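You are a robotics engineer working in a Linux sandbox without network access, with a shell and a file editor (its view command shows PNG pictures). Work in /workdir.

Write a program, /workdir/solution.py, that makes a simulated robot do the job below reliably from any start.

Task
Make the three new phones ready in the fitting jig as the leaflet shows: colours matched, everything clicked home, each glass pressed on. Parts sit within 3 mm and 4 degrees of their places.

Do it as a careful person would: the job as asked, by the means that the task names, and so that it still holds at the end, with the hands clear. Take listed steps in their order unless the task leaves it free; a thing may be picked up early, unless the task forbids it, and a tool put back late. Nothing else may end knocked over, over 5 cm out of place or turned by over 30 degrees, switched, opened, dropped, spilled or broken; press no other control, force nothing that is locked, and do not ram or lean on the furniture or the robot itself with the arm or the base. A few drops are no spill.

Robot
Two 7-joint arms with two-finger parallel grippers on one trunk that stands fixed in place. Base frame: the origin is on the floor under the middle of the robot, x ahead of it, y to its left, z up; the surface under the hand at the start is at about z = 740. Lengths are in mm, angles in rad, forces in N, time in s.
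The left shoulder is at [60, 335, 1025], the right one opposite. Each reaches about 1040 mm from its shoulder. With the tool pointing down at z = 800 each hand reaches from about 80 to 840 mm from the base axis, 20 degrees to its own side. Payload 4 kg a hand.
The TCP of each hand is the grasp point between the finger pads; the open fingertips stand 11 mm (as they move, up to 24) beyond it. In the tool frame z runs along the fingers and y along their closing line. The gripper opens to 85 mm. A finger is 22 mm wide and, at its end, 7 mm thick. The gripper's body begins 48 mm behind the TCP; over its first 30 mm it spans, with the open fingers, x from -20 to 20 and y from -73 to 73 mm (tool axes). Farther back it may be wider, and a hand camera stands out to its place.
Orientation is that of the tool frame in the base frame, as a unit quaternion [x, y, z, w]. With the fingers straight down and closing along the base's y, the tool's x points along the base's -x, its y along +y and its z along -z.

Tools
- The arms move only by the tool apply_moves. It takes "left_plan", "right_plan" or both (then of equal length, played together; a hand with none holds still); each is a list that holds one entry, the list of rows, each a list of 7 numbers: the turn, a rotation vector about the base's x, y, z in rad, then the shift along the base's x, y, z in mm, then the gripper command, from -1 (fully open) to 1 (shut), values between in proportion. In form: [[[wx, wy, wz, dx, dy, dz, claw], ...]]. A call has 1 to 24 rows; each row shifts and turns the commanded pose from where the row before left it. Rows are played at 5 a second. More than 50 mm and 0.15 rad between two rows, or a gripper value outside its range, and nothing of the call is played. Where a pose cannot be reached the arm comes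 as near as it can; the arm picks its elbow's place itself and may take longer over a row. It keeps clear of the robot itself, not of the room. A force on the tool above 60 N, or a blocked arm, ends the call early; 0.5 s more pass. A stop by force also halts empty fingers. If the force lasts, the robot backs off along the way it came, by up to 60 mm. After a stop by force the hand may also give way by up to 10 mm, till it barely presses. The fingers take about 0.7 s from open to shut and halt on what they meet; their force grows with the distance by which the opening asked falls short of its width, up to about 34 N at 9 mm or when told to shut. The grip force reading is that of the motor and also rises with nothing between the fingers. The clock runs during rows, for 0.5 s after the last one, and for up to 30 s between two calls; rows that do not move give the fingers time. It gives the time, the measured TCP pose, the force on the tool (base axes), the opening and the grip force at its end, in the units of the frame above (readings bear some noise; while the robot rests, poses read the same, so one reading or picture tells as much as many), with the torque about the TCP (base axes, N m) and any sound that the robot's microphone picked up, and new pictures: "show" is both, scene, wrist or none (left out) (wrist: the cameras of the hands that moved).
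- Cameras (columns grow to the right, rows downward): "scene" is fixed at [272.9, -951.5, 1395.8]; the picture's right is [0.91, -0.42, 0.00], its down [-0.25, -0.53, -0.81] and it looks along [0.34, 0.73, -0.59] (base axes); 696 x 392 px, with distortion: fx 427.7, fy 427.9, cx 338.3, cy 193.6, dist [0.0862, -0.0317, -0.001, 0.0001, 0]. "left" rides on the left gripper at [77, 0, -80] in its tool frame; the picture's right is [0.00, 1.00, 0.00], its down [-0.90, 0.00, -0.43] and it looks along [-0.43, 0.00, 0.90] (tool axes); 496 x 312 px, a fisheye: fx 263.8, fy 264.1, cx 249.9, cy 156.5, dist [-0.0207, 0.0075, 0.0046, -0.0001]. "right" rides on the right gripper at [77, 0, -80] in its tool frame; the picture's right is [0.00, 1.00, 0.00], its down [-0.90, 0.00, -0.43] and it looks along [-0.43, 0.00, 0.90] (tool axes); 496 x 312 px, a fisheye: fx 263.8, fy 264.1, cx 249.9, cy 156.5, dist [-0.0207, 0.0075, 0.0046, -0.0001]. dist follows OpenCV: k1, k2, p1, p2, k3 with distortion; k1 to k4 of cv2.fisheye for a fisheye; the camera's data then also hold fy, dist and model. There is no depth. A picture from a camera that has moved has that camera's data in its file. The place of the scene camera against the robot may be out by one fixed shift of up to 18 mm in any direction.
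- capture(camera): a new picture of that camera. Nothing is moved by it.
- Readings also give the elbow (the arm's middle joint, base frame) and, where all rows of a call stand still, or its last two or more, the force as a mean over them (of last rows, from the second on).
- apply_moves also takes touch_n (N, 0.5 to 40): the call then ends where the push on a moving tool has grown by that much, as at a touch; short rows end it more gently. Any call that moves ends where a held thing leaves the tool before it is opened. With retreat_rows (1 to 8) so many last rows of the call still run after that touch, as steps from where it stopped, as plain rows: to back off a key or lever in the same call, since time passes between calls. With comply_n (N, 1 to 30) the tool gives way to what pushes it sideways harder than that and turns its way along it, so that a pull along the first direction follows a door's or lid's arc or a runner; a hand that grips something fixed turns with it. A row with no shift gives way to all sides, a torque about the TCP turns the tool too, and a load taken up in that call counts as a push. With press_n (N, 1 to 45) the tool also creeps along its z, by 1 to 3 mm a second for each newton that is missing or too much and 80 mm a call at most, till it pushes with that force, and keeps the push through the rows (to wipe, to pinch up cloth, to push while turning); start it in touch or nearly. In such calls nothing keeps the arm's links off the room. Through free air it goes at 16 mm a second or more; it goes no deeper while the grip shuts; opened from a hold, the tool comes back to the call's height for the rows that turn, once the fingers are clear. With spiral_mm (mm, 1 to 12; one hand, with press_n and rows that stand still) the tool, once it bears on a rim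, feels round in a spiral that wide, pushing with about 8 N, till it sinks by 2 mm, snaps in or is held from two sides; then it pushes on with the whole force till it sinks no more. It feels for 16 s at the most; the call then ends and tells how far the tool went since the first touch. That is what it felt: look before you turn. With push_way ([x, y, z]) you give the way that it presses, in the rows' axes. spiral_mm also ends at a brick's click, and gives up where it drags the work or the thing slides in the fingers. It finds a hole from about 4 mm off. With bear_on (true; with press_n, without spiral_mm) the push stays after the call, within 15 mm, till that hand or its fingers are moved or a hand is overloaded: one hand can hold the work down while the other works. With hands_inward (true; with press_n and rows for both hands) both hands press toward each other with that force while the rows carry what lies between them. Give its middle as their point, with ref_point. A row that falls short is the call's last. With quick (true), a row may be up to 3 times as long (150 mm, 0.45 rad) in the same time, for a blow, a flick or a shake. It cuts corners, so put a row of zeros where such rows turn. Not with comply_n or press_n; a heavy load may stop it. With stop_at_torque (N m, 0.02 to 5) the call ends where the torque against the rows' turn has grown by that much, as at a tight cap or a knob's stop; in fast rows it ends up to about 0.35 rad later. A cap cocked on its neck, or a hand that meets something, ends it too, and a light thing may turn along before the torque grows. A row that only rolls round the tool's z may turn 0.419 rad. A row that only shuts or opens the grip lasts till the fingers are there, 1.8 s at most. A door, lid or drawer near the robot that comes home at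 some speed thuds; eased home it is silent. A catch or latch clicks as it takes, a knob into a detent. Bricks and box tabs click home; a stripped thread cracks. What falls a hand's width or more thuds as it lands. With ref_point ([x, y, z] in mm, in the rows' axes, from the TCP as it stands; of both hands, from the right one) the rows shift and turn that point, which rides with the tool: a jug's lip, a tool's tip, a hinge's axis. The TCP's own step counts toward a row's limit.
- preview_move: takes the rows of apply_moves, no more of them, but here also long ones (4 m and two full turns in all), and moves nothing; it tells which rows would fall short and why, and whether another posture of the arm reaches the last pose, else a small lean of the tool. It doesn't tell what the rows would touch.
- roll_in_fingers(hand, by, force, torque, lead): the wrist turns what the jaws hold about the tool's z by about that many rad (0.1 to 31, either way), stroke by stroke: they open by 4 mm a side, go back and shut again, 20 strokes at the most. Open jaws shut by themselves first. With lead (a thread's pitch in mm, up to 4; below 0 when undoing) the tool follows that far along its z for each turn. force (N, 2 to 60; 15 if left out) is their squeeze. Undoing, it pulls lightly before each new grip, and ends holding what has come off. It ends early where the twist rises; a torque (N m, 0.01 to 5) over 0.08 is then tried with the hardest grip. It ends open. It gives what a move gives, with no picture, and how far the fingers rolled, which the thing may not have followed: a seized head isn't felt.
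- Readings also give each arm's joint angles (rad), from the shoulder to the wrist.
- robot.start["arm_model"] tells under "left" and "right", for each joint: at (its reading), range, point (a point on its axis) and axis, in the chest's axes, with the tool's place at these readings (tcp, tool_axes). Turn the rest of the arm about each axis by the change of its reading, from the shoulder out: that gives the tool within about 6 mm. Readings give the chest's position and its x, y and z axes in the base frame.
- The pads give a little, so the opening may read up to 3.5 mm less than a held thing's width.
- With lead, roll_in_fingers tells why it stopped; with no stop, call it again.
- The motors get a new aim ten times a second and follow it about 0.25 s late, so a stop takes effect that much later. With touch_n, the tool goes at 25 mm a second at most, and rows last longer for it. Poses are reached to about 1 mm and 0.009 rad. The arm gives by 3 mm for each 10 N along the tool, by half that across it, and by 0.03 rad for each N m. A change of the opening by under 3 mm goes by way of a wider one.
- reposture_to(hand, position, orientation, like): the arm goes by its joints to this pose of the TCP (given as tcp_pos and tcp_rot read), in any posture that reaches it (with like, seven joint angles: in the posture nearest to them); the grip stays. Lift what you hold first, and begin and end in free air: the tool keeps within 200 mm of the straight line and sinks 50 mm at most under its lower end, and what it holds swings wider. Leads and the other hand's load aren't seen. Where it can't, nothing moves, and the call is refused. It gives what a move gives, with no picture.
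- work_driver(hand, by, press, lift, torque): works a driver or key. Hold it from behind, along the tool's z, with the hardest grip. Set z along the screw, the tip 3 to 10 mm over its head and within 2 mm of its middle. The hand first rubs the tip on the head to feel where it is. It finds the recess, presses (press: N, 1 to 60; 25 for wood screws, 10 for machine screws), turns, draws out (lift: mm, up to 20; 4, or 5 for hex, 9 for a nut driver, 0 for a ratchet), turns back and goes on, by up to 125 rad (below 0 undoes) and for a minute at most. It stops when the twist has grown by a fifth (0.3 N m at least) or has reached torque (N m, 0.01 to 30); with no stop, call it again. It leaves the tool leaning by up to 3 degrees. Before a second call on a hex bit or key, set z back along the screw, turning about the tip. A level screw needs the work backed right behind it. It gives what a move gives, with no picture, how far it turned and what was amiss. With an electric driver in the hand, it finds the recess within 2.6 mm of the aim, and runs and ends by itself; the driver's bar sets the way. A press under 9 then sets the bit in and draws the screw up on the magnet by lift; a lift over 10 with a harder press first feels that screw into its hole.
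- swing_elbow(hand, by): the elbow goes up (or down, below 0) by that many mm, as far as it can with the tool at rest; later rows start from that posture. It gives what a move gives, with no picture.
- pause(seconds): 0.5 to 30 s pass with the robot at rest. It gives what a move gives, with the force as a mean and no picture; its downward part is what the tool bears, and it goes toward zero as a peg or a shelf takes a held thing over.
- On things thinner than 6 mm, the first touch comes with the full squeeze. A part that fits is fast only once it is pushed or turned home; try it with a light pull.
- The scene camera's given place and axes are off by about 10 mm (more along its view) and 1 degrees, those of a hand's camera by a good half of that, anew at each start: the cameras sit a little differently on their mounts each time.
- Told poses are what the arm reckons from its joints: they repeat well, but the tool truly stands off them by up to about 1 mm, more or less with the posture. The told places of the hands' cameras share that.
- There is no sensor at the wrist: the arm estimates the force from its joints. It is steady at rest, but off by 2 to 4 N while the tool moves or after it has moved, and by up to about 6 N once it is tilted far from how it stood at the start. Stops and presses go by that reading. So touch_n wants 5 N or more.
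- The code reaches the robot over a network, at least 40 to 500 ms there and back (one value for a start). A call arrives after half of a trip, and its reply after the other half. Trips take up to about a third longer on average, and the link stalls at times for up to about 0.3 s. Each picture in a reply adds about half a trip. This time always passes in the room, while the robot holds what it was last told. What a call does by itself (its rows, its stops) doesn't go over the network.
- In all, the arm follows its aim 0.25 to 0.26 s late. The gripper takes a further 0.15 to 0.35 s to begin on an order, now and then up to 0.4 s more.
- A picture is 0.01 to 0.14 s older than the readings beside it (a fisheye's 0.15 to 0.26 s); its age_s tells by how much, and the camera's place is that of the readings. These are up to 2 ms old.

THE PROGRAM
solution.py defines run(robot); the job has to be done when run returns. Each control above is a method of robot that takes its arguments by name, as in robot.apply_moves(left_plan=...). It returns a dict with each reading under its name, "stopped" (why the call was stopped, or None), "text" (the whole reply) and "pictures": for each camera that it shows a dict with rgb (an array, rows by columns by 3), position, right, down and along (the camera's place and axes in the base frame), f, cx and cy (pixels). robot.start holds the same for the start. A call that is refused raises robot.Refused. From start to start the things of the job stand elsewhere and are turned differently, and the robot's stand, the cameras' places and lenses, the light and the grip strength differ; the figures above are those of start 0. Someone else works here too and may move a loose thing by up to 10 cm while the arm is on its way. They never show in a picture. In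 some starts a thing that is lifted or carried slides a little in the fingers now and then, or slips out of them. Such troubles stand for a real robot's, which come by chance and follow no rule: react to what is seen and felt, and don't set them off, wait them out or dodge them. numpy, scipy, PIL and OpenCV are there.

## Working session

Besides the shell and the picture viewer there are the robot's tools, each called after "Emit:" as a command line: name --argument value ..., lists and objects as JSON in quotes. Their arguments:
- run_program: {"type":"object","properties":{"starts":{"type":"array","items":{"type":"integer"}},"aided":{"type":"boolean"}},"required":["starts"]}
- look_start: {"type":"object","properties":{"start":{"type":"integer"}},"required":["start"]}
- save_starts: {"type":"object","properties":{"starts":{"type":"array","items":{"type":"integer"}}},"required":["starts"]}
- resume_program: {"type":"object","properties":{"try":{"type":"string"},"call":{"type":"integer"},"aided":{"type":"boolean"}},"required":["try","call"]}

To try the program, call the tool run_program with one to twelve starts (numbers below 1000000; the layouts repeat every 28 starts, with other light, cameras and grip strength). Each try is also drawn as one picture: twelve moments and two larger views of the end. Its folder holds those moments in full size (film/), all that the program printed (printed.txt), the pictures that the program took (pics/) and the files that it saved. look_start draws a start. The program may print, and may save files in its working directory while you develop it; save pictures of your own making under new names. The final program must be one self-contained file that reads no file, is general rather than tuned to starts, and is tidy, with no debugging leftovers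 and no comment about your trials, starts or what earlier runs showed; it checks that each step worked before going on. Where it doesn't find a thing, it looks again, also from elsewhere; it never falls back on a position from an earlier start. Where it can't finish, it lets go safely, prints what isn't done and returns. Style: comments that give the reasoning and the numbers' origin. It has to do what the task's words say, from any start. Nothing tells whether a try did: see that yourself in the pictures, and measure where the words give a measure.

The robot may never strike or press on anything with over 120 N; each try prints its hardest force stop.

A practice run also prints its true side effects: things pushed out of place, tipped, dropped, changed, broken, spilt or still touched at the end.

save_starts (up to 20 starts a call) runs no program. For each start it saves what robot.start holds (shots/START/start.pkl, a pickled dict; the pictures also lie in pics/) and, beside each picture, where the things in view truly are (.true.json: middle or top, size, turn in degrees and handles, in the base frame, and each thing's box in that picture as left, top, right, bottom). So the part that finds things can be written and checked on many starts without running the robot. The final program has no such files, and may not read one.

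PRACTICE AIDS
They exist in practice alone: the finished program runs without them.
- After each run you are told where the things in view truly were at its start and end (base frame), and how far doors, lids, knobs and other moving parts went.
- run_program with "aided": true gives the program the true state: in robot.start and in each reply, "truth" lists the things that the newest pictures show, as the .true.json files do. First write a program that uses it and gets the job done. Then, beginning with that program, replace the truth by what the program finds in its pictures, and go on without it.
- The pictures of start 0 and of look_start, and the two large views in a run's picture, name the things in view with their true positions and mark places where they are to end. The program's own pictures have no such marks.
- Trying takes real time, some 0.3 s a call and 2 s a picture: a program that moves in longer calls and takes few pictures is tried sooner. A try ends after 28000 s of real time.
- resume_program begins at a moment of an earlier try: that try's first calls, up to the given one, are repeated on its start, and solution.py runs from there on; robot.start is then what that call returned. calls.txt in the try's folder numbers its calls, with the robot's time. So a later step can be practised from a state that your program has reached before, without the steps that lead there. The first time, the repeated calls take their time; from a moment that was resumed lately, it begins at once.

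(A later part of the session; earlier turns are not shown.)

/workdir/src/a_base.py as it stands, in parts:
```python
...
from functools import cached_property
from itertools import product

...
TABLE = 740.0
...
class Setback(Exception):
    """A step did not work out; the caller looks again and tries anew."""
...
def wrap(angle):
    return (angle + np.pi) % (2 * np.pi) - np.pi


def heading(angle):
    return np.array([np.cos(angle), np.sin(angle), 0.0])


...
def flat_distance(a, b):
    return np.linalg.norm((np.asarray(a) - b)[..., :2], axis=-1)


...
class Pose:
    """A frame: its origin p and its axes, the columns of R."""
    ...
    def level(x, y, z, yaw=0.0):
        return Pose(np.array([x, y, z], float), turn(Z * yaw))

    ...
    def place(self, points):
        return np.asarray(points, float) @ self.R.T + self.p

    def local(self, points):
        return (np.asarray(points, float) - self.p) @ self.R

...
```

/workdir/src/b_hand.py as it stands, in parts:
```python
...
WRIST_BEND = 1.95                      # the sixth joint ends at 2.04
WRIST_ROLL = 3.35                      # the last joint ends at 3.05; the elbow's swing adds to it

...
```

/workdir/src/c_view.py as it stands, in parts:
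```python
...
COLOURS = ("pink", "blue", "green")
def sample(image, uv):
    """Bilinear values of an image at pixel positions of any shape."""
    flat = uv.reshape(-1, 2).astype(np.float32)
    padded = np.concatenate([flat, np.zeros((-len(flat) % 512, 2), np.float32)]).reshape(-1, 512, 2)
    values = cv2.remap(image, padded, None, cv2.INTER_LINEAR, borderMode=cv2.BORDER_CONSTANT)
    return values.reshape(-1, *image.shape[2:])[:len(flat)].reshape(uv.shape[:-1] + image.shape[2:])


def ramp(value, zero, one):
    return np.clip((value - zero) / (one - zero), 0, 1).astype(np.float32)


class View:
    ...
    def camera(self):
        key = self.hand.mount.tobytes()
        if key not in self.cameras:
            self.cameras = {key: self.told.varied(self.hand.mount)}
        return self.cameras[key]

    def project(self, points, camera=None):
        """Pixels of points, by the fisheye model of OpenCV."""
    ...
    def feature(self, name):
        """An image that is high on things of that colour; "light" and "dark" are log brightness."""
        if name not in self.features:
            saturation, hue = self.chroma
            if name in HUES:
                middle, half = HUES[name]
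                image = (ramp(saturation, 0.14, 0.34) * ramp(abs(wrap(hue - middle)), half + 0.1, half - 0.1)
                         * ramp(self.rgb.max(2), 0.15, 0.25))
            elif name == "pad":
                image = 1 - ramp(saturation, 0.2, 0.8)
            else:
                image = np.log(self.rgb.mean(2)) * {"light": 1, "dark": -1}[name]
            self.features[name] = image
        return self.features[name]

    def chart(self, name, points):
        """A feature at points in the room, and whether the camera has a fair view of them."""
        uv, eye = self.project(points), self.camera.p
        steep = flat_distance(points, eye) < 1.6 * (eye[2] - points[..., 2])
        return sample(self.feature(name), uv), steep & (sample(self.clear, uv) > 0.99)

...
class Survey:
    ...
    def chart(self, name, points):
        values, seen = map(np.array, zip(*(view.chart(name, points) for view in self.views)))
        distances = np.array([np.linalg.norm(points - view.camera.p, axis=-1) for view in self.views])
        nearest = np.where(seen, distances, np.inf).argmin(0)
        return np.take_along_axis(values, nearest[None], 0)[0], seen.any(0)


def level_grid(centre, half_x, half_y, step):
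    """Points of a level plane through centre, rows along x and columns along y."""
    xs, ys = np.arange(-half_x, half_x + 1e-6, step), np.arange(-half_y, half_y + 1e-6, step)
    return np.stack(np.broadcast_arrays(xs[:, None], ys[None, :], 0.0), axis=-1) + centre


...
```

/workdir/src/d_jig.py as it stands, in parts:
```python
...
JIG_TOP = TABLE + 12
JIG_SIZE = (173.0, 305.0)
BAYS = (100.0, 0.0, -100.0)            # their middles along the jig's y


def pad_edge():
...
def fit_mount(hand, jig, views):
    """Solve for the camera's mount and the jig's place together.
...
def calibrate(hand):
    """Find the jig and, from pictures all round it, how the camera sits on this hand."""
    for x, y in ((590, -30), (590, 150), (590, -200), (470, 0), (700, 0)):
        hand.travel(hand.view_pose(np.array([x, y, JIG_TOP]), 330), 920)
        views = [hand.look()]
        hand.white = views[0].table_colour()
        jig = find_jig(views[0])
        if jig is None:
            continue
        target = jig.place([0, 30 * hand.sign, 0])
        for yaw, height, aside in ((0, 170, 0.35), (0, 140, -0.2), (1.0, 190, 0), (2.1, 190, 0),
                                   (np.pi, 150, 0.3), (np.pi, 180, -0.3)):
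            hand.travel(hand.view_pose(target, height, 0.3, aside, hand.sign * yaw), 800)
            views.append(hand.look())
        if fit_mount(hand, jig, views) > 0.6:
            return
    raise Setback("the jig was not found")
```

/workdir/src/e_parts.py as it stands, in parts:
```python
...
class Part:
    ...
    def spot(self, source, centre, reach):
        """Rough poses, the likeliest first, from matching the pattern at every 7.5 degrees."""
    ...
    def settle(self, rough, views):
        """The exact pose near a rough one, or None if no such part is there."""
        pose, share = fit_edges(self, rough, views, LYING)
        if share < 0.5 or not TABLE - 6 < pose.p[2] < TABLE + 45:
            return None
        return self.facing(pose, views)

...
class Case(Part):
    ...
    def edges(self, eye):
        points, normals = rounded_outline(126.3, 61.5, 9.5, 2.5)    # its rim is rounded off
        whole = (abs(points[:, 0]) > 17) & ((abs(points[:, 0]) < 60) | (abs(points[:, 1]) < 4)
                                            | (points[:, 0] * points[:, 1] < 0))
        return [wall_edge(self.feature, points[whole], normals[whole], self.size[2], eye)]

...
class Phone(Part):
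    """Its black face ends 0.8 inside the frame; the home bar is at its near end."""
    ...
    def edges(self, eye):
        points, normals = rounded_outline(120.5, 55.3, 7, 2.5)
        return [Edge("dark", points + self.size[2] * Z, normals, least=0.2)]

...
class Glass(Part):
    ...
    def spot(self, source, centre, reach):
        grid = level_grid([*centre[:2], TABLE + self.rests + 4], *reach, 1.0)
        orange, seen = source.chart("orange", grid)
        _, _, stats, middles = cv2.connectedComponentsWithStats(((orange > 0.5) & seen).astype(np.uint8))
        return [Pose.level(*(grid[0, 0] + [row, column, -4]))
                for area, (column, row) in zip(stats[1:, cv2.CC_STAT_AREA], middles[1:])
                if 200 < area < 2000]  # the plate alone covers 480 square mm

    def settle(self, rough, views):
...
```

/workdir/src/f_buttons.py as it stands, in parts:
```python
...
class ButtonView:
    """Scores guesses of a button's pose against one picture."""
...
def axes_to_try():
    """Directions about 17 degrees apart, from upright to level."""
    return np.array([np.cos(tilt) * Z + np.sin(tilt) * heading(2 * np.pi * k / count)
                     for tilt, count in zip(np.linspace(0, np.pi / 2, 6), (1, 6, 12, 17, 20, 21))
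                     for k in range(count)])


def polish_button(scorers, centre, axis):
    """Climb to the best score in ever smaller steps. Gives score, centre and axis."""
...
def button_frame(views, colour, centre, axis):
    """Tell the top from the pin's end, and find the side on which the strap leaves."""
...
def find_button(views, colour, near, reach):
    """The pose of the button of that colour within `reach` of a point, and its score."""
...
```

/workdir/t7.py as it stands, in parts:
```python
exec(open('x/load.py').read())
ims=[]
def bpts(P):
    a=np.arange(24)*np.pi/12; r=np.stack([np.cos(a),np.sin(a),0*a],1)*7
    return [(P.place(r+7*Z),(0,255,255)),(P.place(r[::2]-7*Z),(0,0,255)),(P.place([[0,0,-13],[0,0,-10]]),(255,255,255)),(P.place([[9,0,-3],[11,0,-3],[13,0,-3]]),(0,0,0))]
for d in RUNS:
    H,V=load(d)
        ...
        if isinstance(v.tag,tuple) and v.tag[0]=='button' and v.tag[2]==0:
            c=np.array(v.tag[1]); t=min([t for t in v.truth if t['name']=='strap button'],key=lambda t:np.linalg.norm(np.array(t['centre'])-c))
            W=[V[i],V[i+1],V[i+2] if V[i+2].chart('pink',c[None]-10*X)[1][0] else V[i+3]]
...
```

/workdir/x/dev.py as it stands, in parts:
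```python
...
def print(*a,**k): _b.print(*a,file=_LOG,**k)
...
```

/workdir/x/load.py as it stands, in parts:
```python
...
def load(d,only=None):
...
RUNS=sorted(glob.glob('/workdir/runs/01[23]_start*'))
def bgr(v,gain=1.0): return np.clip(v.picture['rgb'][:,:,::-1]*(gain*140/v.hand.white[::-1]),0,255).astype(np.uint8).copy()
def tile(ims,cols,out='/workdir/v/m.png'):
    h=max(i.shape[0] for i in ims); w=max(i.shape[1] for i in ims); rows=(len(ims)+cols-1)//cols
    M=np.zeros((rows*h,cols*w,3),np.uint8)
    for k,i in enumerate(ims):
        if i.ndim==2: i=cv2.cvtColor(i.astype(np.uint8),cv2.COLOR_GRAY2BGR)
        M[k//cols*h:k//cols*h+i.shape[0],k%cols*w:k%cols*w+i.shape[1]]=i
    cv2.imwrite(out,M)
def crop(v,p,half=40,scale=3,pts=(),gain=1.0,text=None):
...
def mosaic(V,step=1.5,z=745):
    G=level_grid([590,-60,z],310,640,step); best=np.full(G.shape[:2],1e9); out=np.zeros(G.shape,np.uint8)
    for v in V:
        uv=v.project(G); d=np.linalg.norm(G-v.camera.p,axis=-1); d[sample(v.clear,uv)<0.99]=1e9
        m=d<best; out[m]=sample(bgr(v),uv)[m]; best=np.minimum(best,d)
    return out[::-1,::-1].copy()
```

View /workdir/v/m.png

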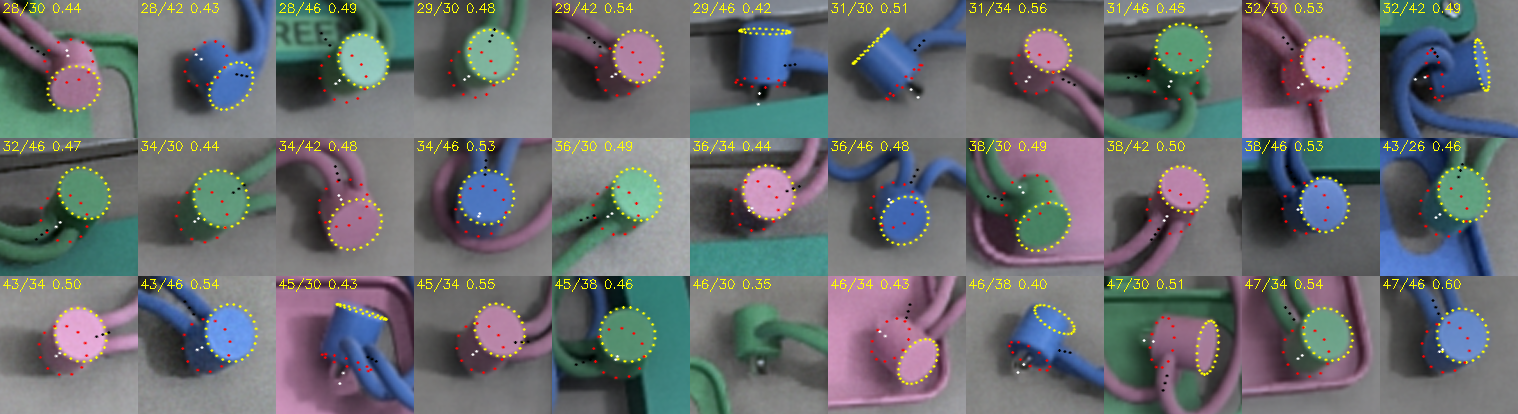

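```bash
cd /workdir && cat > t8.py <<'E'
exec(open('x/load.py').read())
exec(open('t7.py').read().split('for d in RUNS')[0].split('\n',1)[1])
for run,i,col in (('46',30,'green'),('34',42,'blue'),('34',46,'pink'),('43',26,'blue'),('47',30,'green'),('38',30,'pink'),('45',38,'blue')):
    H,V=load([d for d in RUNS if d.endswith(run)][0]); c=np.array(V[i].tag[1])
    W=[V[i],V[i+1],V[i+2] if V[i+2].chart('pink',c[None]-10*X)[1][0] else V[i+3]]
    P,s=find_button(W,col,c,60)
    for w in W: ims.append(crop(w,P.p,50,1.6,bpts(P),text=f"{run}/{w.n} {s:.2f} {P.p[2]:.0f}"))
    if run=='46':
        S=[ButtonView(w,col) for w in W]
        t=min([t for t in V[i].truth if t['name']=='strap button'],key=lambda t:np.linalg.norm(np.array(t['centre'])-c)); print(t)
        r=max((polish_button(S,c+3*a,a) for a in axes_to_try()[-21:]),key=lambda r:r[0]); print(r)
        P=button_frame(W,col,r[1],r[2])
        for w in W: ims.append(crop(w,P.p,50,1.6,bpts(P),text=f"{run}/{w.n} {r[0]:.2f}"))
H,V=load([d for d in RUNS if d.endswith('31')][0])
for v in V[26:28]:
    c=np.array(v.tag[1]); ph=Phone(); r=ph.spot(v,c,(110,110)); print([(p.p,p.yaw) for p in r], c)
    p=ph.settle(min(r,key=lambda p:flat_distance(p.p,c)),[v])
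    ims.append(crop(v,c,130,0.62,[(p.place(ph.edges(0)[0].points),(0,255,255))] if p else []))
    cv2.imwrite(f'v/ph{v.n}.png',bgr(v))
tile(ims,9)
E
python3 t8.py
```

```text
{'name': 'strap button', 'centre': [650.0, 251.0, 747.0], 'size': [14.0, 14.0, 20.0], 'yaw': 88.0, 'tilt': 90, 'foot_top_z': [738.0, 755.0]}
(np.float64(0.3131855569459507), array([653.9, 250.9, 745.9]), array([ 1. , -0. ,  0.1]))
[(array([711., 484., 751.]), 0.0), (array([681., 450., 751.]), -1.5707963267948963), (array([719., 324., 751.]), 0.1308996938995748), (array([715., 396., 751.]), 0.0), (array([745., 454., 751.]), -1.5707963267948963), (array([675., 512., 751.]), -1.4398966328953218)] [711. 482. 755.]
[(array([711., 484., 751.]), 0.0), (array([679., 452., 751.]), -1.5707963267948963), (array([711., 366., 751.]), 0.0), (array([745., 454., 751.]), -1.5707963267948963), (array([743., 516., 751.]), -1.5707963267948963), (array([713., 412., 751.]), 0.1308996938995748)] [711. 482. 755.]
```

View /workdir/v/m.png

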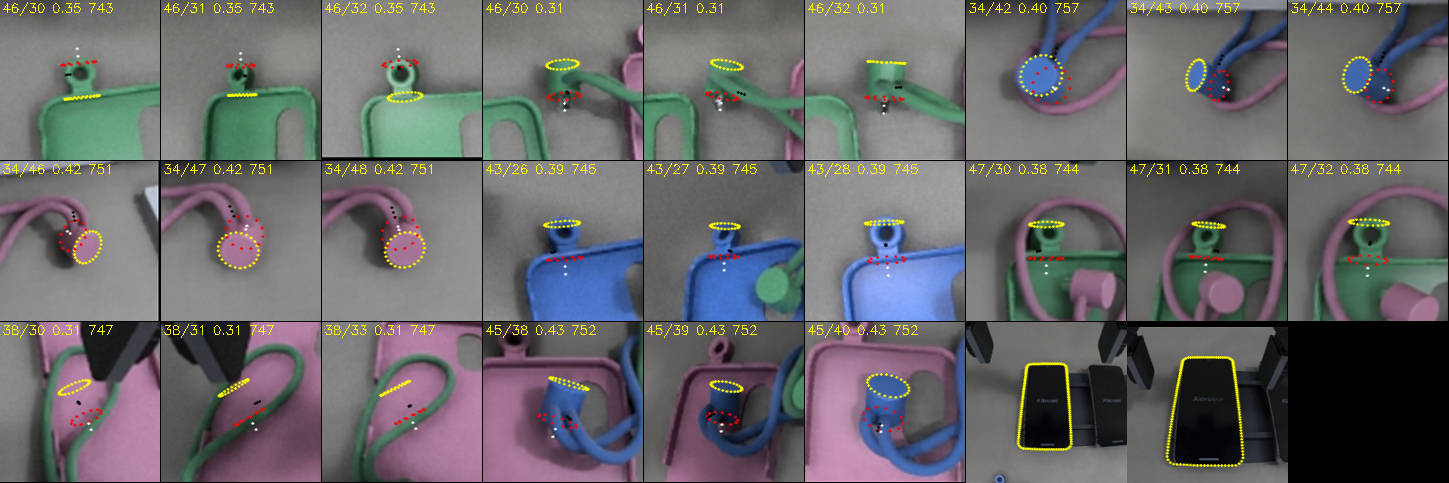

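View /workdir/v/ph26.png

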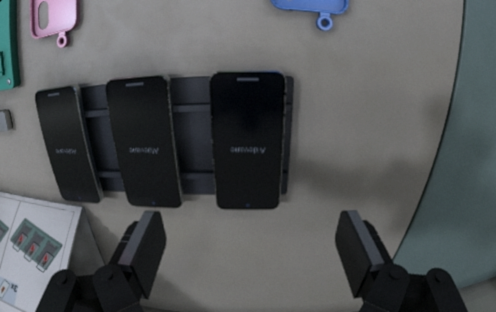

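```bash
cd /workdir && cat > t8.py <<'E'
exec(open('x/load.py').read())
H,V=load(RUNS[0])
print({t['name'] for v in V for t in v.truth})
for t in {t['name']:t for v in V for t in v.truth}.values(): print(t)
j=H['left'].jig
G=level_grid(j.place([110,0,-2]),70,170,0.33)
ims=[]
for v in V:
    uv=v.project(G); ok=(sample(v.clear,uv)>0.99).mean()
    ims.append((ok/np.linalg.norm(v.camera.p-j.place([122,0,0])),sample(bgr(v),uv)[::-1,::-1]))
ims.sort(key=lambda r:-r[0]); tile([i for _,i in ims[:2]],1)
E
python3 t8.py
```

```text
{'screen glass', 'compact phone', 'glass stand', 'front bumper', 'phone rest', 'strap button', 'compact case', 'leaflet', 'hand strap', 'bumper rest', 'strap holder'}
{'name': 'compact case', 'centre': [550.0, 191.0, 743.0], 'size': [62.0, 142.0, 7.0], 'yaw': -92.0, 'tilt': 0, 'foot_top_z': [740.0, 747.0]}
{'name': 'screen glass', 'centre': [756.0, -567.0, 757.0], 'size': [52.0, 117.0, 19.0], 'yaw': -71.0, 'tilt': 0, 'foot_top_z': [748.0, 767.0]}
{'name': 'compact phone', 'centre': [712.0, 112.0, 755.0], 'size': [57.0, 122.0, 8.0], 'yaw': -91.0, 'tilt': 0, 'foot_top_z': [751.0, 759.0]}
{'name': 'front bumper', 'centre': [475.0, -540.0, 754.0], 'size': [62.0, 127.0, 5.0], 'yaw': -112.0, 'tilt': 0, 'foot_top_z': [751.0, 756.0]}
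{'name': 'strap button', 'centre': [483.0, -226.0, 755.0], 'size': [14.0, 14.0, 20.0], 'yaw': -146.0, 'tilt': 9, 'foot_top_z': [744.0, 767.0]}
{'name': 'strap holder', 'centre': [694.0, -115.0, 745.0], 'size': [240.0, 24.0, 10.0], 'yaw': -90.0, 'tilt': 0, 'foot_top_z': [740.0, 750.0]}
{'name': 'hand strap', 'centre': [525.0, -216.0, 755.0], 'corners': [[483.0, -232.0, 757.0], [491.0, -238.0, 757.0], [562.0, -208.0, 754.0], [551.0, -187.0, 754.0]], 'top_z': 758.0}
{'name': 'bumper rest', 'centre': [509.0, -457.0, 745.0], 'size': [250.0, 110.0, 11.0], 'yaw': -112.0, 'tilt': 0, 'foot_top_z': [740.0, 751.0]}
{'name': 'glass stand', 'centre': [721.0, -462.0, 744.0], 'size': [240.0, 128.0, 8.0], 'yaw': -91.0, 'tilt': 0, 'foot_top_z': [740.0, 748.0]}
{'name': 'phone rest', 'centre': [713.0, 200.0, 745.0], 'size': [250.0, 110.0, 11.0], 'yaw': -91.0, 'tilt': 0, 'foot_top_z': [740.0, 751.0]}
{'name': 'leaflet', 'centre': [896.0, -115.0, 873.0], 'size': [420.0, 193.0, 265.0], 'yaw': -90.0, 'tilt': 0, 'foot_top_z': [740.0, 1005.0]}
```

View /workdir/v/m.png

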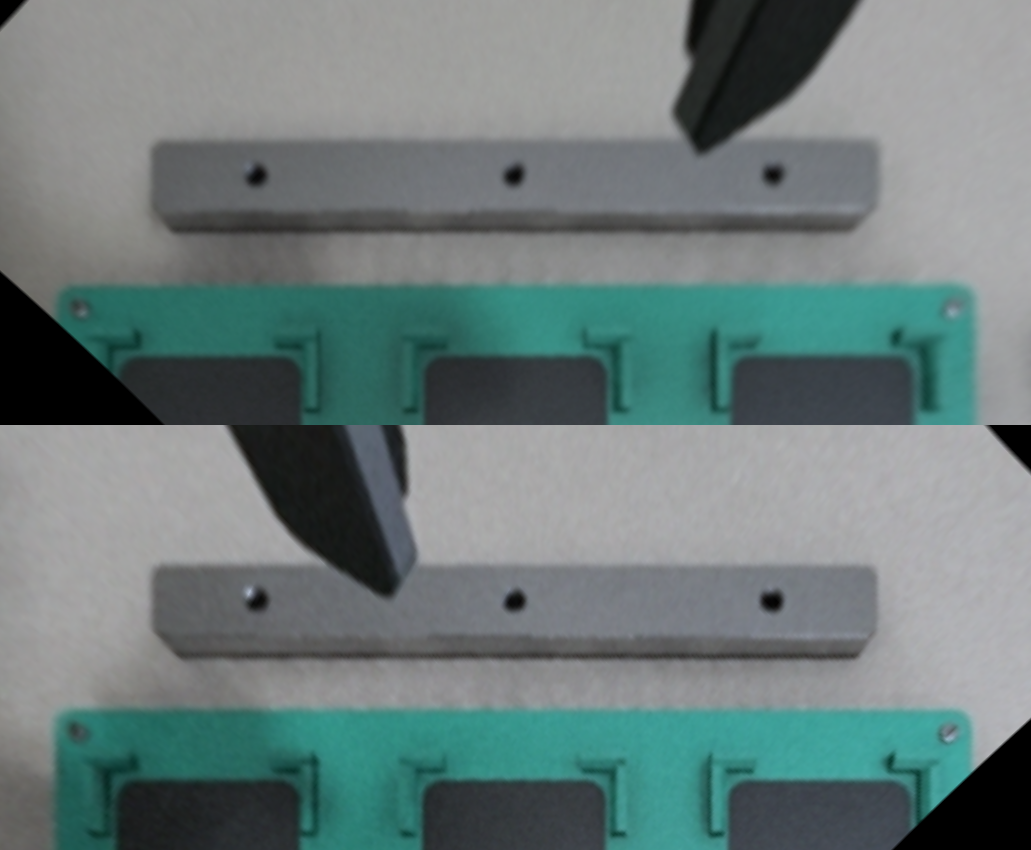

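```bash
cd /workdir
cat > t8.py <<'E'
exec(open('x/load.py').read())
import json
ims=[]
for d in RUNS[0::2]:
    H,V=load(d); ims.append(mosaic([v for v in V if v.tag=='survey'],1.8))
tile(ims,2)
for s in range(20):
    T={}
    for f in glob.glob(f'shots/{s}/**/*.true.json',recursive=True):
        j=json.load(open(f)); j=j if isinstance(j,list) else j.get('things',j)
        for t in j: T[(t['name'],tuple(t['centre']))]=t
    T=list(T.values())
    g=lambda n:[t for t in T if t['name']==n]
    f=lambda n,k=9:' '.join('%d,%d/%d'%(*t['centre'][:2],np.degrees(wrap(np.radians(t['yaw']+90))))+(f"t{t['tilt']}" if t['tilt']>20 else '') for t in g(n)[:k])
    print(s,'H',f('strap holder'),'L',f('leaflet'),'C',f('compact case'),'P',f('phone rest'),[int(abs(wrap(np.radians(t['yaw']+90)))>1.57) for t in g('compact phone')],'B',f('bumper rest'),'G',f('glass stand'),'S',f('strap button'))
E
python3 t8.py
```

```text
0 H  L  C 536,108/-2 542,322/-15 550,192/-2 P  [0, 0, 0] B  G  S 594,190/47t53 579,-292/-105t53 483,-225/-56
1 H  L  C 604,136/4 558,355/-13 568,233/9 P  [0, 0, 0] B 471,-342/-20 G  S 785,-191/44 719,-97/-117t53 510,43/-38
2 H  L  C 554,193/2 549,406/17 522,295/4 P  [0, 0, 0] B  G  S 454,113/161 670,-128/40 667,127/127
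3 H  L  C 554,293/2 544,521/2 491,424/-4 P  [0, 0, 0] B  G  S 769,95/-118 434,175/42t90 668,-7/-160
4 H  L  C 545,199/6 556,380/2 585,297/0 P  [0, 0, 0] B  G  S 518,169/34 528,-155/72t52 710,-16/132
5 H  L  C 604,193/2 524,414/31 586,300/-2 P  [0, 0, 0] B  G  S 640,161/-52 509,15/-148 526,-106/143t90
6 H  L  C 440,192/4 514,418/9 436,307/11 P  [0, 0, 0] B  G  S 756,-137/0t53 754,-71/-22 539,225/-69
7 H  L  C 554,143/2 534,358/9 494,247/9 P  [0, 0, 0] B  G  S 431,-12/-17 663,-183/54 380,60/85
8 H  L  C 560,205/2 552,415/9 458,306/-15 P 712,285/0 [0, 0, 0] B  G  S 667,33/-77 765,-72/-22t53 377,118/114
9 H  L  C 554,193/2 492,375/0 562,280/2 P  [0, 0, 0] B  G  S 421,-148/111 452,45/-70 416,150/104
10 H  L  C 587,103/-2 610,326/0 577,215/18 P  [0, 0, 0] B  G  S 810,-275/144 527,-153/36 532,120/66t52
11 H  L  C 595,136/4 535,324/6 595,223/0 P  [0, 0, 0] B  G  S 716,-104/66 546,98/-99 491,-57/106
12 H  L  C 549,195/2 494,410/-9 554,285/0 P  [0, 0, 0] B  G  S 427,71/-89 471,-51/-54 391,225/4
13 H  L  C 558,198/0 501,394/24 559,285/0 P  [0, 0, 0] B  G  S 878,-279/-87 475,-122/132 411,13/107
14 H  L  C 585,195/4 571,384/-2 575,280/0 P 762,285/0 [0, 0, 0] B  G  S 816,-161/116 729,36/89 632,-246/47
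15 H  L  C 486,146/-2 445,354/20 503,243/0 P  [0, 0, 0] B  G  S 613,169/-79 744,-157/34 479,343/-20
16 H  L  C 613,95/6 497,291/6 550,201/0 P  [0, 0, 0] B  G  S 468,33/-86 740,54/-175t51 488,-67/-40t90
17 H  L  C 519,145/0 505,355/-15 474,237/-9 P  [0, 0, 0] B  G  S 619,130/-90 553,141/166t52 555,90/99
18 H 745,-35/0 L  C 611,189/0 522,393/-6 588,286/8 P  [0, 0, 0] B 549,-321/-13 G  S 556,174/-48t52 650,251/178t90
19 H  L  C 529,142/2 484,354/-22 599,238/0 P  [0, 0, 0] B  G  S 639,238/162t51 801,-220/8 469,131/27
```

View /workdir/v/m.png

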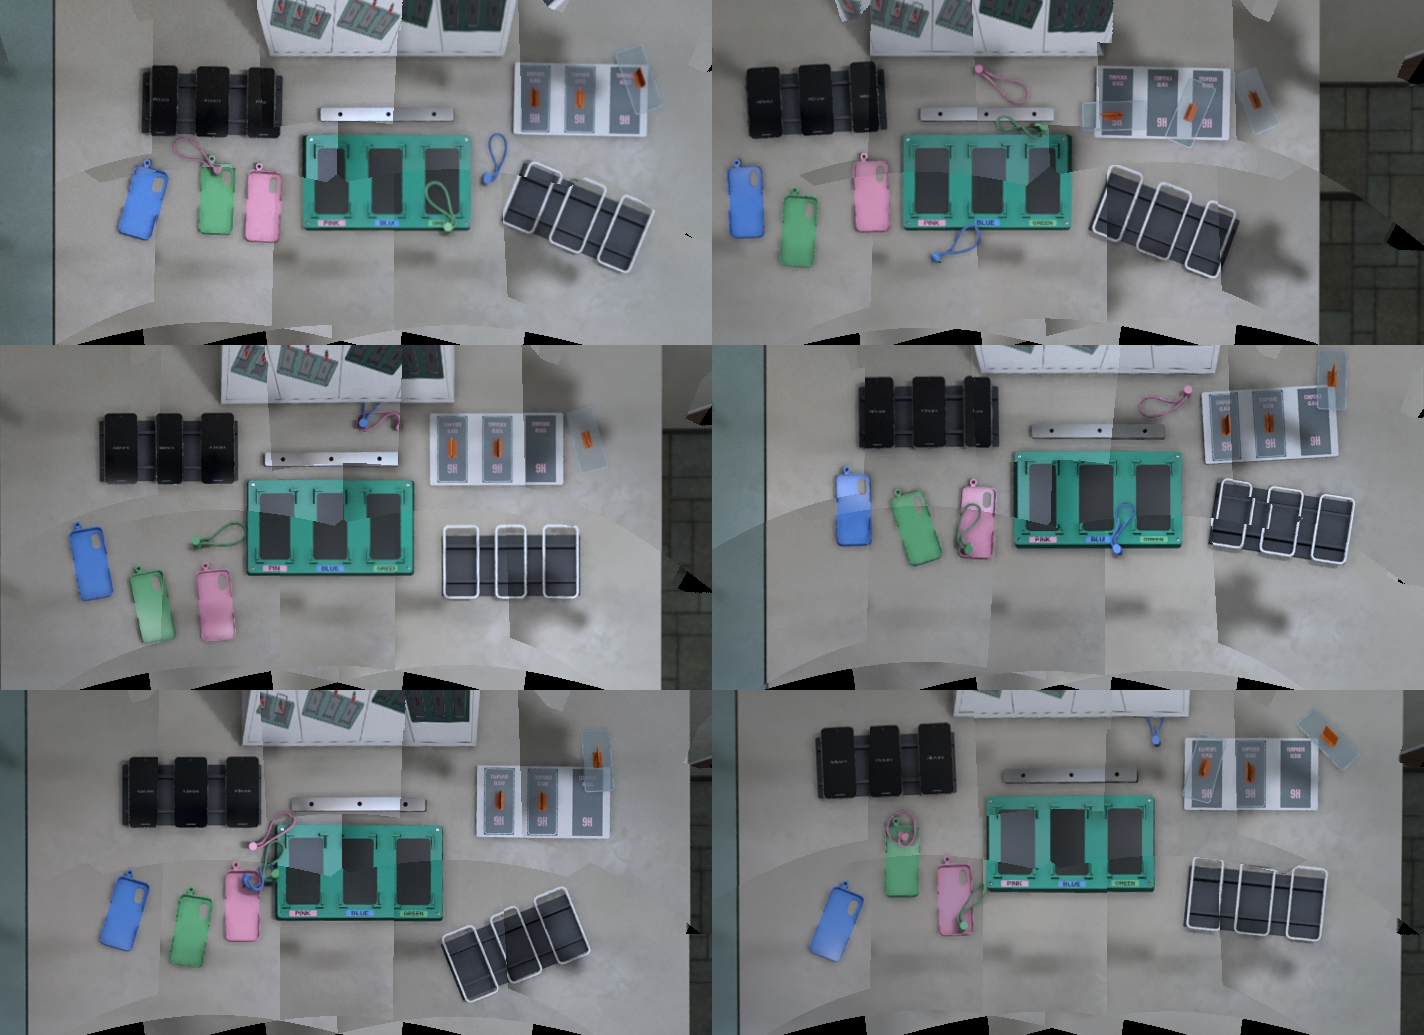

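```bash
cd /workdir && cat > t8.py <<'E'
exec(open('x/load.py').read())
H,V=load([d for d in RUNS if d.endswith('47')][0])
ims=[]
for v in V:
    if isinstance(v.tag,tuple) and v.tag[0]=='button' and v.tag[1][0]>790 and v.tag[2] in(0,1): ims.append(crop(v,np.array(v.tag[1])+[40,0,0],100,2.5))
t=[t for v in V for t in v.truth if t['name']=='leaflet'][0]; print(t,H['left'].jig.p)
tile(ims,2)
E
python3 t8.py; ls v | head -50; ls start0 start0/pics
```

```text
a.png
b.png
c.png
d.png
m.png
ph26.png
ph27.png
start0:
pics

start0/pics:
000_left.json
000_left.png
000_right.json
000_right.png
000_scene.json
000_scene.pngTraceback (most recent call last):
  File "/workdir/t8.py", line 6, in <module>
    t=[t for v in V for t in v.truth if t['name']=='leaflet'][0]; print(t,H['left'].jig.p)
      ~~~~~~~~~~~~~~~~~~~~~~~~~~~~~~~~~~~~~~~~~~~~~~~~~~~~~~~^^^
IndexError: list index out of range
```

View /workdir/v/m.png

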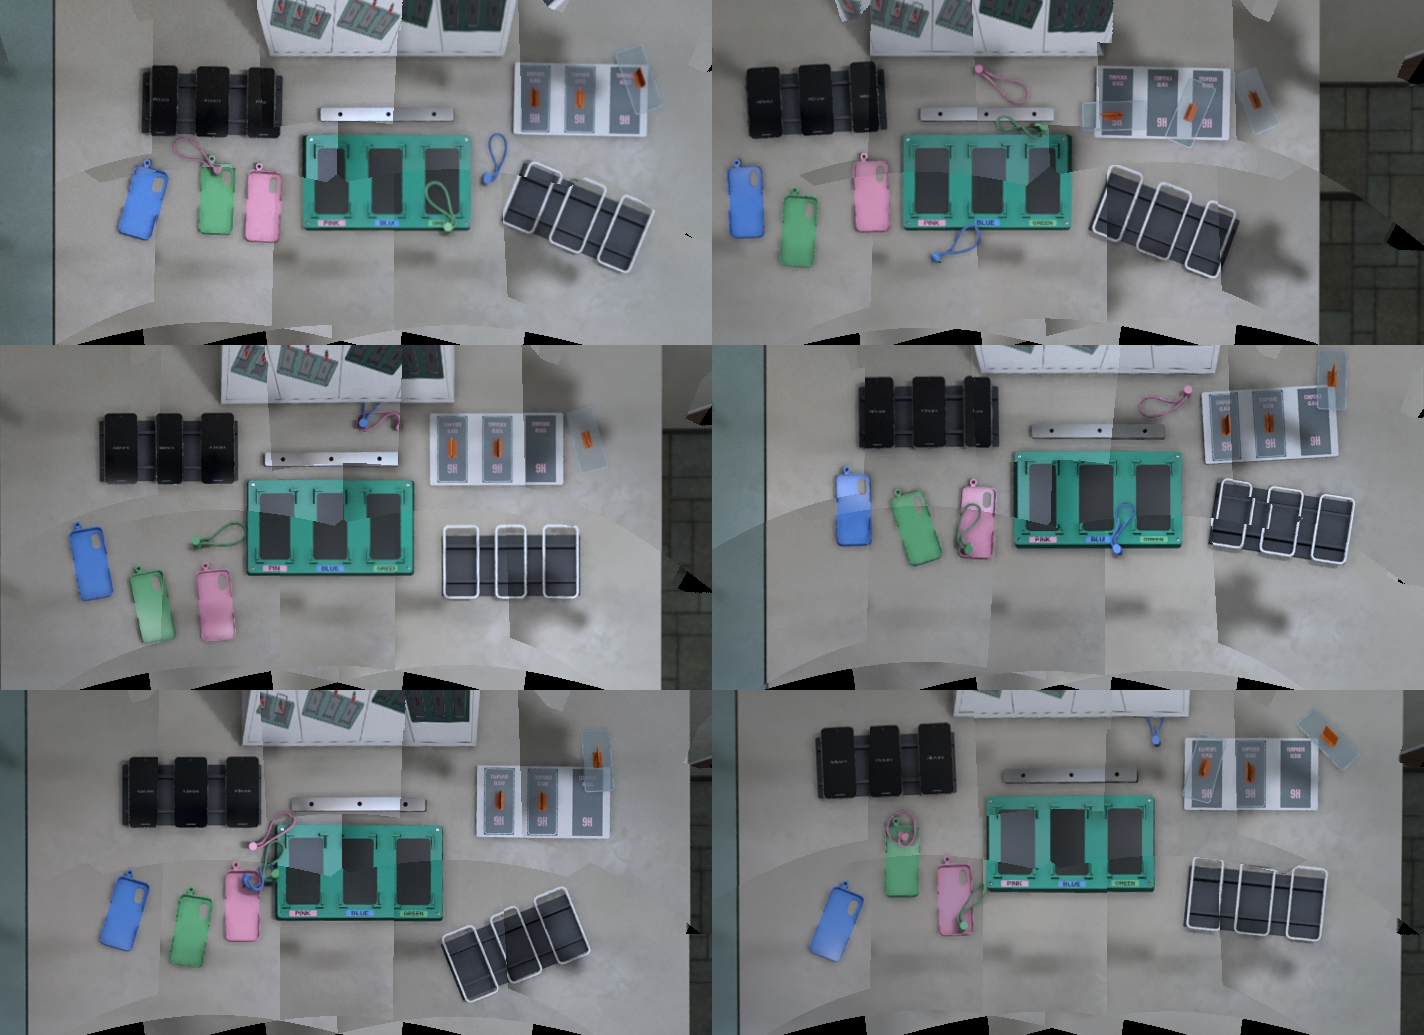

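```bash
cd /workdir && sed -i "s/^t=\[t for v in V.*$/print(H['left'].jig.p,len(ims))/" t8.py && python3 t8.py
```

```text
[622.7 -64.8 752. ] 2
```

View /workdir/v/m.png

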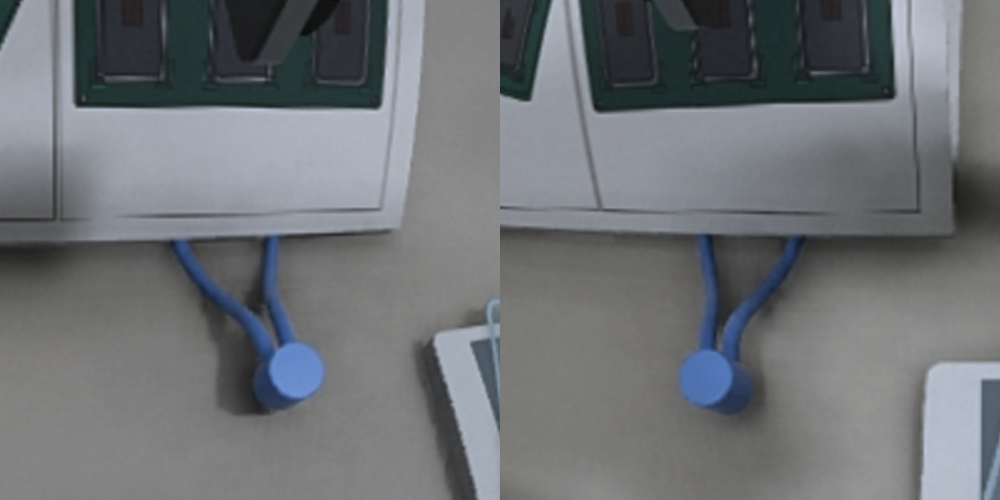

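```bash
cd /workdir && python3 - <<'E'
s=open('src/c_view.py').read()
s=s.replace('''            elif name == "pad":
                image = 1 - ramp(saturation, 0.2, 0.8)
''','''            elif name == "pad":
                image = 1 - ramp(saturation, 0.2, 0.8)
            elif name == "edges":
                log = cv2.GaussianBlur(np.log(self.rgb), (0, 0), 0.8)
                slope = np.linalg.norm(np.dstack([cv2.Sobel(log, -1, *order) / 8 for order in ((1, 0), (0, 1))]), axis=2)
                image = np.tanh(slope / (4 * np.median(slope[self.clear > 0]) + 0.01))
''')
s=s.replace('''"""An image that is high on things of that colour; "light" and "dark" are log brightness."""''',
'''"""An image that is high on things of that colour, on the jig's grey pads, or on edges;
        "light" and "dark" are log brightness."""''')
open('src/c_view.py','w').write(s)

s=open('src/d_jig.py').read()
s=s.replace('''        if fit_mount(hand, jig, views) > 0.6:
            return
''','''        if fit_mount(hand, jig, views) > 0.6:
            return views
''')
s=s.replace('''    """Find the jig and, from pictures all round it, how the camera sits on this hand."""''',
'''    """Find the jig and how the camera sits on this hand. Gives the pictures that it took."""''')
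s+='''

def mean_chart(views, feature, points):
    """A feature at points of the jig's frame, averaged over the pictures that show them."""
    values, seen = map(np.array, zip(*(view.chart(feature, view.hand.jig.place(points)) for view in views)))
    return (values * seen).sum(0) / np.maximum(seen.sum(0), 1)


def read_labels(views):
    """Which bay is for which colour, from the coloured labels along the jig's near edge."""
    label = level_grid([-77, 0, 0], 4, 24, 2.0)
    shown = {(colour, y): mean_chart(views, colour, label + y * Y).mean() for colour in COLOURS for y in BAYS}
    order = max(permutations(BAYS), key=lambda ys: sum(shown[pair] for pair in zip(COLOURS, ys)))
    return dict(zip(COLOURS, order))


def find_holder(views):
    """The strap holder's top in the jig's frame: a bar behind it with three dark holes."""
    step = 0.5
    grid = level_grid([150, 0, HOLDER_TOP - JIG_TOP], 55, 180, step)
    dark = mean_chart(views, "dark", grid).astype(np.float32)
    # The holes are 6 across. A cord may hide one, so no single hole counts for too much.
    dots = np.tanh(2 * (cv2.GaussianBlur(dark, (0, 0), 1.5 / step) - cv2.GaussianBlur(dark, (0, 0), 4 / step)))
    best = (0.0, None)
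    for yaw in np.arange(-0.15, 0.151, 0.005):
        rows, columns = np.round(HOLE_PITCH / step * heading(yaw + np.pi / 2)[:2]).astype(int)
        score = sum(np.roll(dots, (k * rows, k * columns), (0, 1)) for k in (-1, 0, 1))
        score[:, :columns] = score[:, -columns:] = 0
        at = np.unravel_index(score.argmax(), score.shape)
        if score[at] > best[0]:
            best = (score[at], Pose.level(*grid[at], yaw))
    if best[0] < 0.9:
        raise Setback("the strap holder was not found")
    return best[1]


def find_leaflet(views, holder):
    """The middle of the leaflet's foot in the jig's frame, from its long straight edges."""
    xs = holder.p[0] + np.arange(15, 260, 1.5)
    foot = np.stack(np.broadcast_arrays(xs[:, None], np.arange(-150, 151, 5.0), TABLE + 8 - JIG_TOP), -1)
    lines = mean_chart(views, "edges", foot).mean(1)
    # Of its many lines, the foot is the one with bare table before it.
    x = xs[20:][np.argmax([lines[k] - 2 * lines[k - 20:k - 4].mean() for k in range(20, len(xs))])]
    ys, up = np.arange(-400, 401, 1.5), np.arange(10, 70, 4.0)
    sides = np.stack(np.broadcast_arrays(x + LEAFLET_LEAN * up, ys[:, None], TABLE + 8 - JIG_TOP + up), -1)
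    lines = mean_chart(views, "edges", sides).mean(1)
    half = round(LEAFLET_HALF / 1.5)
    middles = np.arange(half + 12, len(ys) - half - 12)
    score = sum(lines[middles + way * half] - lines[middles + way * (half + 8)] for way in (1, -1))
    return Pose.level(x, ys[middles[score.argmax()]], TABLE - JIG_TOP)
'''
s=s.replace('''BAYS = (100.0, 0.0, -100.0)            # their middles along the jig's y
''','''BAYS = (100.0, 0.0, -100.0)            # their middles along the jig's y
HOLDER_TOP, HOLE_PITCH = TABLE + 10, 85.0
''')
open('src/d_jig.py','w').write(s)
s=open('src/a_base.py').read()
s=s.replace("from itertools import product","from itertools import permutations, product")
open('src/a_base.py','w').write(s)
s=open('src/b_hand.py').read()
s=s.replace("WRIST_ROLL = 3.35 ","LEAFLET_HALF, LEAFLET_LEAN = 210.0, 0.54    # half its width; how far it leans back per mm up\nWRIST_ROLL = 3.35 ")
open('src/b_hand.py','w').write(s)
E
cat > t8.py <<'E'
exec(open('x/load.py').read())
for d in RUNS:
    H,V=load(d); cal=[v for v in V if v.tag=='cal']; sv=[v for v in V if v.tag=='survey']
    t0=time.time(); b=read_labels(cal); h=find_holder(cal); t1=time.time()-t0
    hs=[find_holder([v for v in cal if v.hand is H[s]]).p[:2] for s in H]
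    l=find_leaflet(cal+sv,h); l2=find_leaflet(cal,h)
    T={t['name']:t for v in V for t in v.truth}; j=H['left'].jig
    print(d[-2:],list(b.values()),h.p,'%.3f'%h.yaw,*hs,'true',j.local(T['strap holder']['centre'])[:2] if 'strap holder' in T else '',l.p[:2],l2.p[:2],j.local(T['leaflet']['centre'])[:2] if 'leaflet' in T else '','%.1f %.1f'%(t1,time.time()-t0))
E
python3 t8.py
```

```text
28 [100.0, 0.0, -100.0] [122.   0.  -2.] 0.000 [122.   0.] [122.   -0.5] true [122.2   1.1] [224.    0.5] [216.5   8. ] [324.2   1.1] 1.4 2.6
29 [100.0, 0.0, -100.0] [121.5   0.   -2. ] 0.000 [121.5   0. ] [121.5   0. ] true [121.3   0.2] [279.  20.] [282.   18.5]  1.2 2.5
31 [100.0, 0.0, -100.0] [122.   0.  -2.] 0.000 [121.5   0. ] [122.   0.] true [122.3  -0.5] [276.5 -11.5] [216.5   2. ] [324.3  -0.6] 1.1 2.3
32 [100.0, 0.0, -100.0] [122.   0.  -2.] 0.000 [122.   0.] [122.   -0.5] true [122.6  -0.4] [216.5   9.5] [216.5   5. ]  1.1 2.1
34 [100.0, 0.0, -100.0] [122.   0.  -2.] 0.000 [122.   0.] [121.5   0. ] true [122.1  -0.5] [273.5 -16. ] [273.5 -32.5] [320.1 -13.3] 1.6 2.9
36 [100.0, 0.0, -100.0] [122.   0.  -2.] 0.000 [122.   0.] [121.   0.] true [121.5   0.7] [278.   -8.5] [287.    9.5] [325.5  -3.8] 1.3 2.0
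38 [100.0, 0.0, -100.0] [121.5   0.   -2. ] 0.000 [121.5   0. ] [121.5   0. ] true [121.8  -0.4] [216.   -2.5] [216.  -4.]  1.2 2.2
43 [100.0, 0.0, -100.0] [122.   0.  -2.] 0.000 [121.5   0. ] [122.   0.] true [121.1   0.1] [273.5  -4. ] [275.  92.] [323.1  -0.8] 1.2 2.2
45 [100.0, 0.0, -100.0] [122.   0.  -2.] 0.000 [121.5   0. ] [122.   0.] true [122.1   0.3] [216.5   9.5] [216.5 110. ] [324.1  -0.2] 1.2 2.4
46 [100.0, 0.0, -100.0] [122.5 -20.   -2. ] 0.005 [122.5 -20. ] [122.5 -20. ] true [122.8 -20.5] [223.   2.] [211.  35.]  1.2 2.2
47 [100.0, 0.0, -100.0] [122.   0.  -2.] 0.000 [122.    0.5] [122.   0.] true [121.3  -1. ] [279.5  14. ] [212.  -4.]  1.2 2.3
```

```bash
cd /workdir && cat > t8.py <<'E'
exec(open('x/load.py').read())
ims=[]
for d in RUNS[:8]:
    H,V=load(d); W=[v for v in V if v.tag in('cal','survey')]
    G=level_grid([240,0,-12+4],70,290,1.0)
    ims.append(mean_chart(W,'edges',G)[::-1,::-1]*255)
    xs=np.arange(200,250,2.)
    foot = np.stack(np.broadcast_arrays(xs[:, None], np.arange(-150, 151, 5.0), TABLE + 4 - JIG_TOP), -1)
    print(d[-2:],(mean_chart(W,'edges',foot).mean(1)*100).astype(int))
tile(ims,2)
E
python3 t8.py
```

```text
28 [22 24 26 28 30 31 35 42 50 60 69 67 59 82 96 92 62 42 37 41 37 35 33 26 20]
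29 [30 31 33 36 39 43 47 54 60 66 73 76 69 72 91 98 92 63 51 42 51 56 51 41 32]
31 [33 34 36 37 38 39 42 47 54 63 72 73 63 80 95 96 74 50 40 48 45 37 34 28 21]
32 [19 21 24 26 28 31 37 45 53 61 68 73 67 69 93 97 82 53 42 44 46 46 42 35 26]
34 [44 46 47 47 49 52 56 60 67 72 66 66 89 97 81 56 40 45 41 39 39 32 23 17 16]
36 [38 40 42 42 42 44 45 47 50 53 59 66 67 69 78 91 89 72 53 36 36 36 37 35 27]
38 [22 24 25 27 30 33 40 48 57 63 68 69 65 81 96 97 78 55 42 52 56 48 43 35 26]
43 [31 33 35 37 38 38 40 44 49 56 64 68 66 71 91 95 77 44 30 43 46 38 31 24 17]
```

View /workdir/v/m.png

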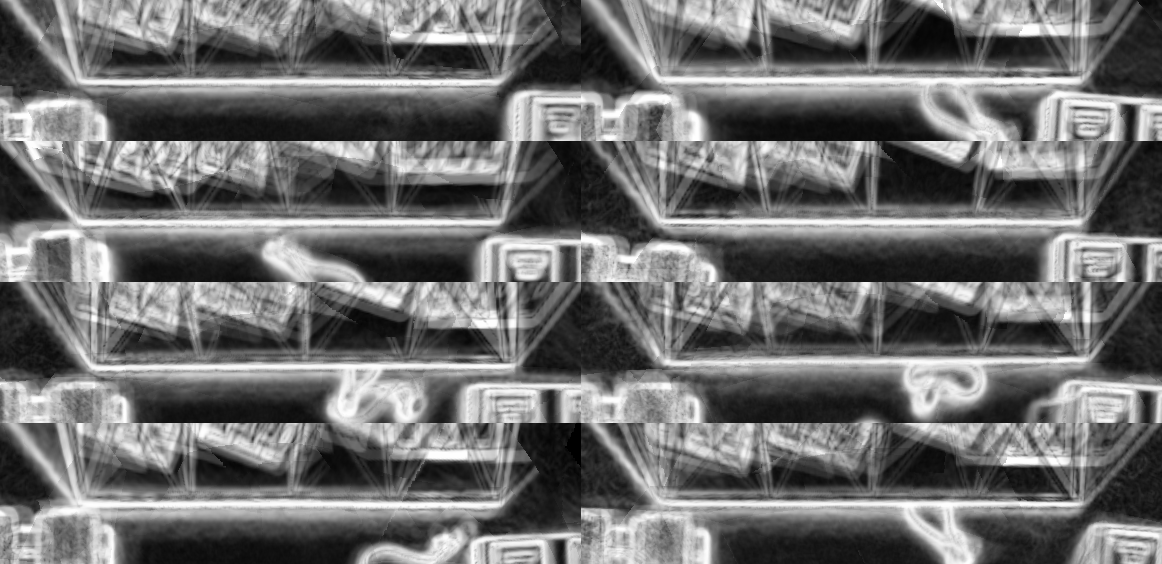

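```bash
cd /workdir && python3 - <<'E'
s=open('src/d_jig.py').read()
s=s[:s.index('def find_leaflet')]+'''def find_leaflet(views, holder):
    """The middle of the leaflet's foot in the jig's frame: the clearest line of its length."""
    step = 2.0
    grid = level_grid([holder.p[0] + 140, 0, TABLE + 4 - JIG_TOP], 120, 400, step)
    edges = mean_chart(views, "edges", grid).astype(np.float32)
    lines = edges - (np.roll(edges, 5, 0) + np.roll(edges, -5, 0)) / 4 - 0.25
    best = (-np.inf, None)
    for yaw in np.arange(-0.2, 0.201, 0.01):
        along = np.arange(-LEAFLET_HALF, LEAFLET_HALF + 1, step)[:, None] / step * heading(yaw + np.pi / 2)[:2]
        kernel = np.zeros((61, len(along) + 10), np.float32)
        kernel[tuple(np.round(along + np.array(kernel.shape) // 2).astype(int).T)] = 1
        score = cv2.filter2D(lines, -1, kernel, borderType=cv2.BORDER_CONSTANT)
        if score.max() > best[0]:
            best = (score.max(), Pose.level(*grid[np.unravel_index(score.argmax(), score.shape)] - [2, 0, 4], yaw))
    return best[1]
'''
open('src/d_jig.py','w').write(s)
E
cat > t8.py <<'E'
exec(open('x/load.py').read())
for d in RUNS:
    H,V=load(d); cal=[v for v in V if v.tag=='cal']; sv=[v for v in V if v.tag=='survey']
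    h=Pose.level(122,0,-2); t0=time.time()
    l=find_leaflet(cal+sv,h); l2=find_leaflet(cal,h); l3=find_leaflet(cal[:7],h)
    T={t['name']:t for v in V for t in v.truth}; j=H['left'].jig
    print(d[-2:],l.p[:2],'%.2f'%l.yaw,l2.p[:2],'%.2f'%l2.yaw,l3.p[:2],(j.local(T['leaflet']['centre'])[:2]-[98,0],T['leaflet']['yaw']) if 'leaflet' in T else '','%.1f'%(time.time()-t0))
E
python3 t8.py
```

```text
28 [226.   0.] 0.00 [226.  -2.] 0.00 [228.  -2.] (array([226.2,   1.1]), -90.0) 1.4
29 [228.   2.] 0.00 [228.  -2.] 0.00 [228.  -6.]  1.2
31 [226.   2.] 0.00 [228.   2.] 0.00 [228. -96.] (array([226.3,  -0.6]), -90.0) 1.2
32 [228.   2.] 0.00 [226.  -2.] 0.02 [228. -80.]  1.2
34 [224. -10.] 0.00 [222. -10.] -0.01 [224. -10.] (array([222.1, -13.3]), -90.0) 1.2
36 [228.  -2.] 0.00 [230.  -4.] 0.00 [230. -80.] (array([227.5,  -3.8]), -90.0) 1.2
38 [226.  -2.] 0.00 [226.  40.] 0.00 [226.  30.]  1.2
43 [228.   0.] 0.00 [226.   0.] 0.00 [226. -12.] (array([225.1,  -0.8]), -90.0) 1.4
45 [226.   0.] 0.00 [228.   0.] 0.00 [228. -34.] (array([226.1,  -0.2]), -90.0) 1.3
46 [226.   2.] 0.00 [226.   4.] 0.00 [226. -46.]  1.5
47 [228.   0.] 0.00 [226.   4.] -0.02 [228.   4.]  1.5
```

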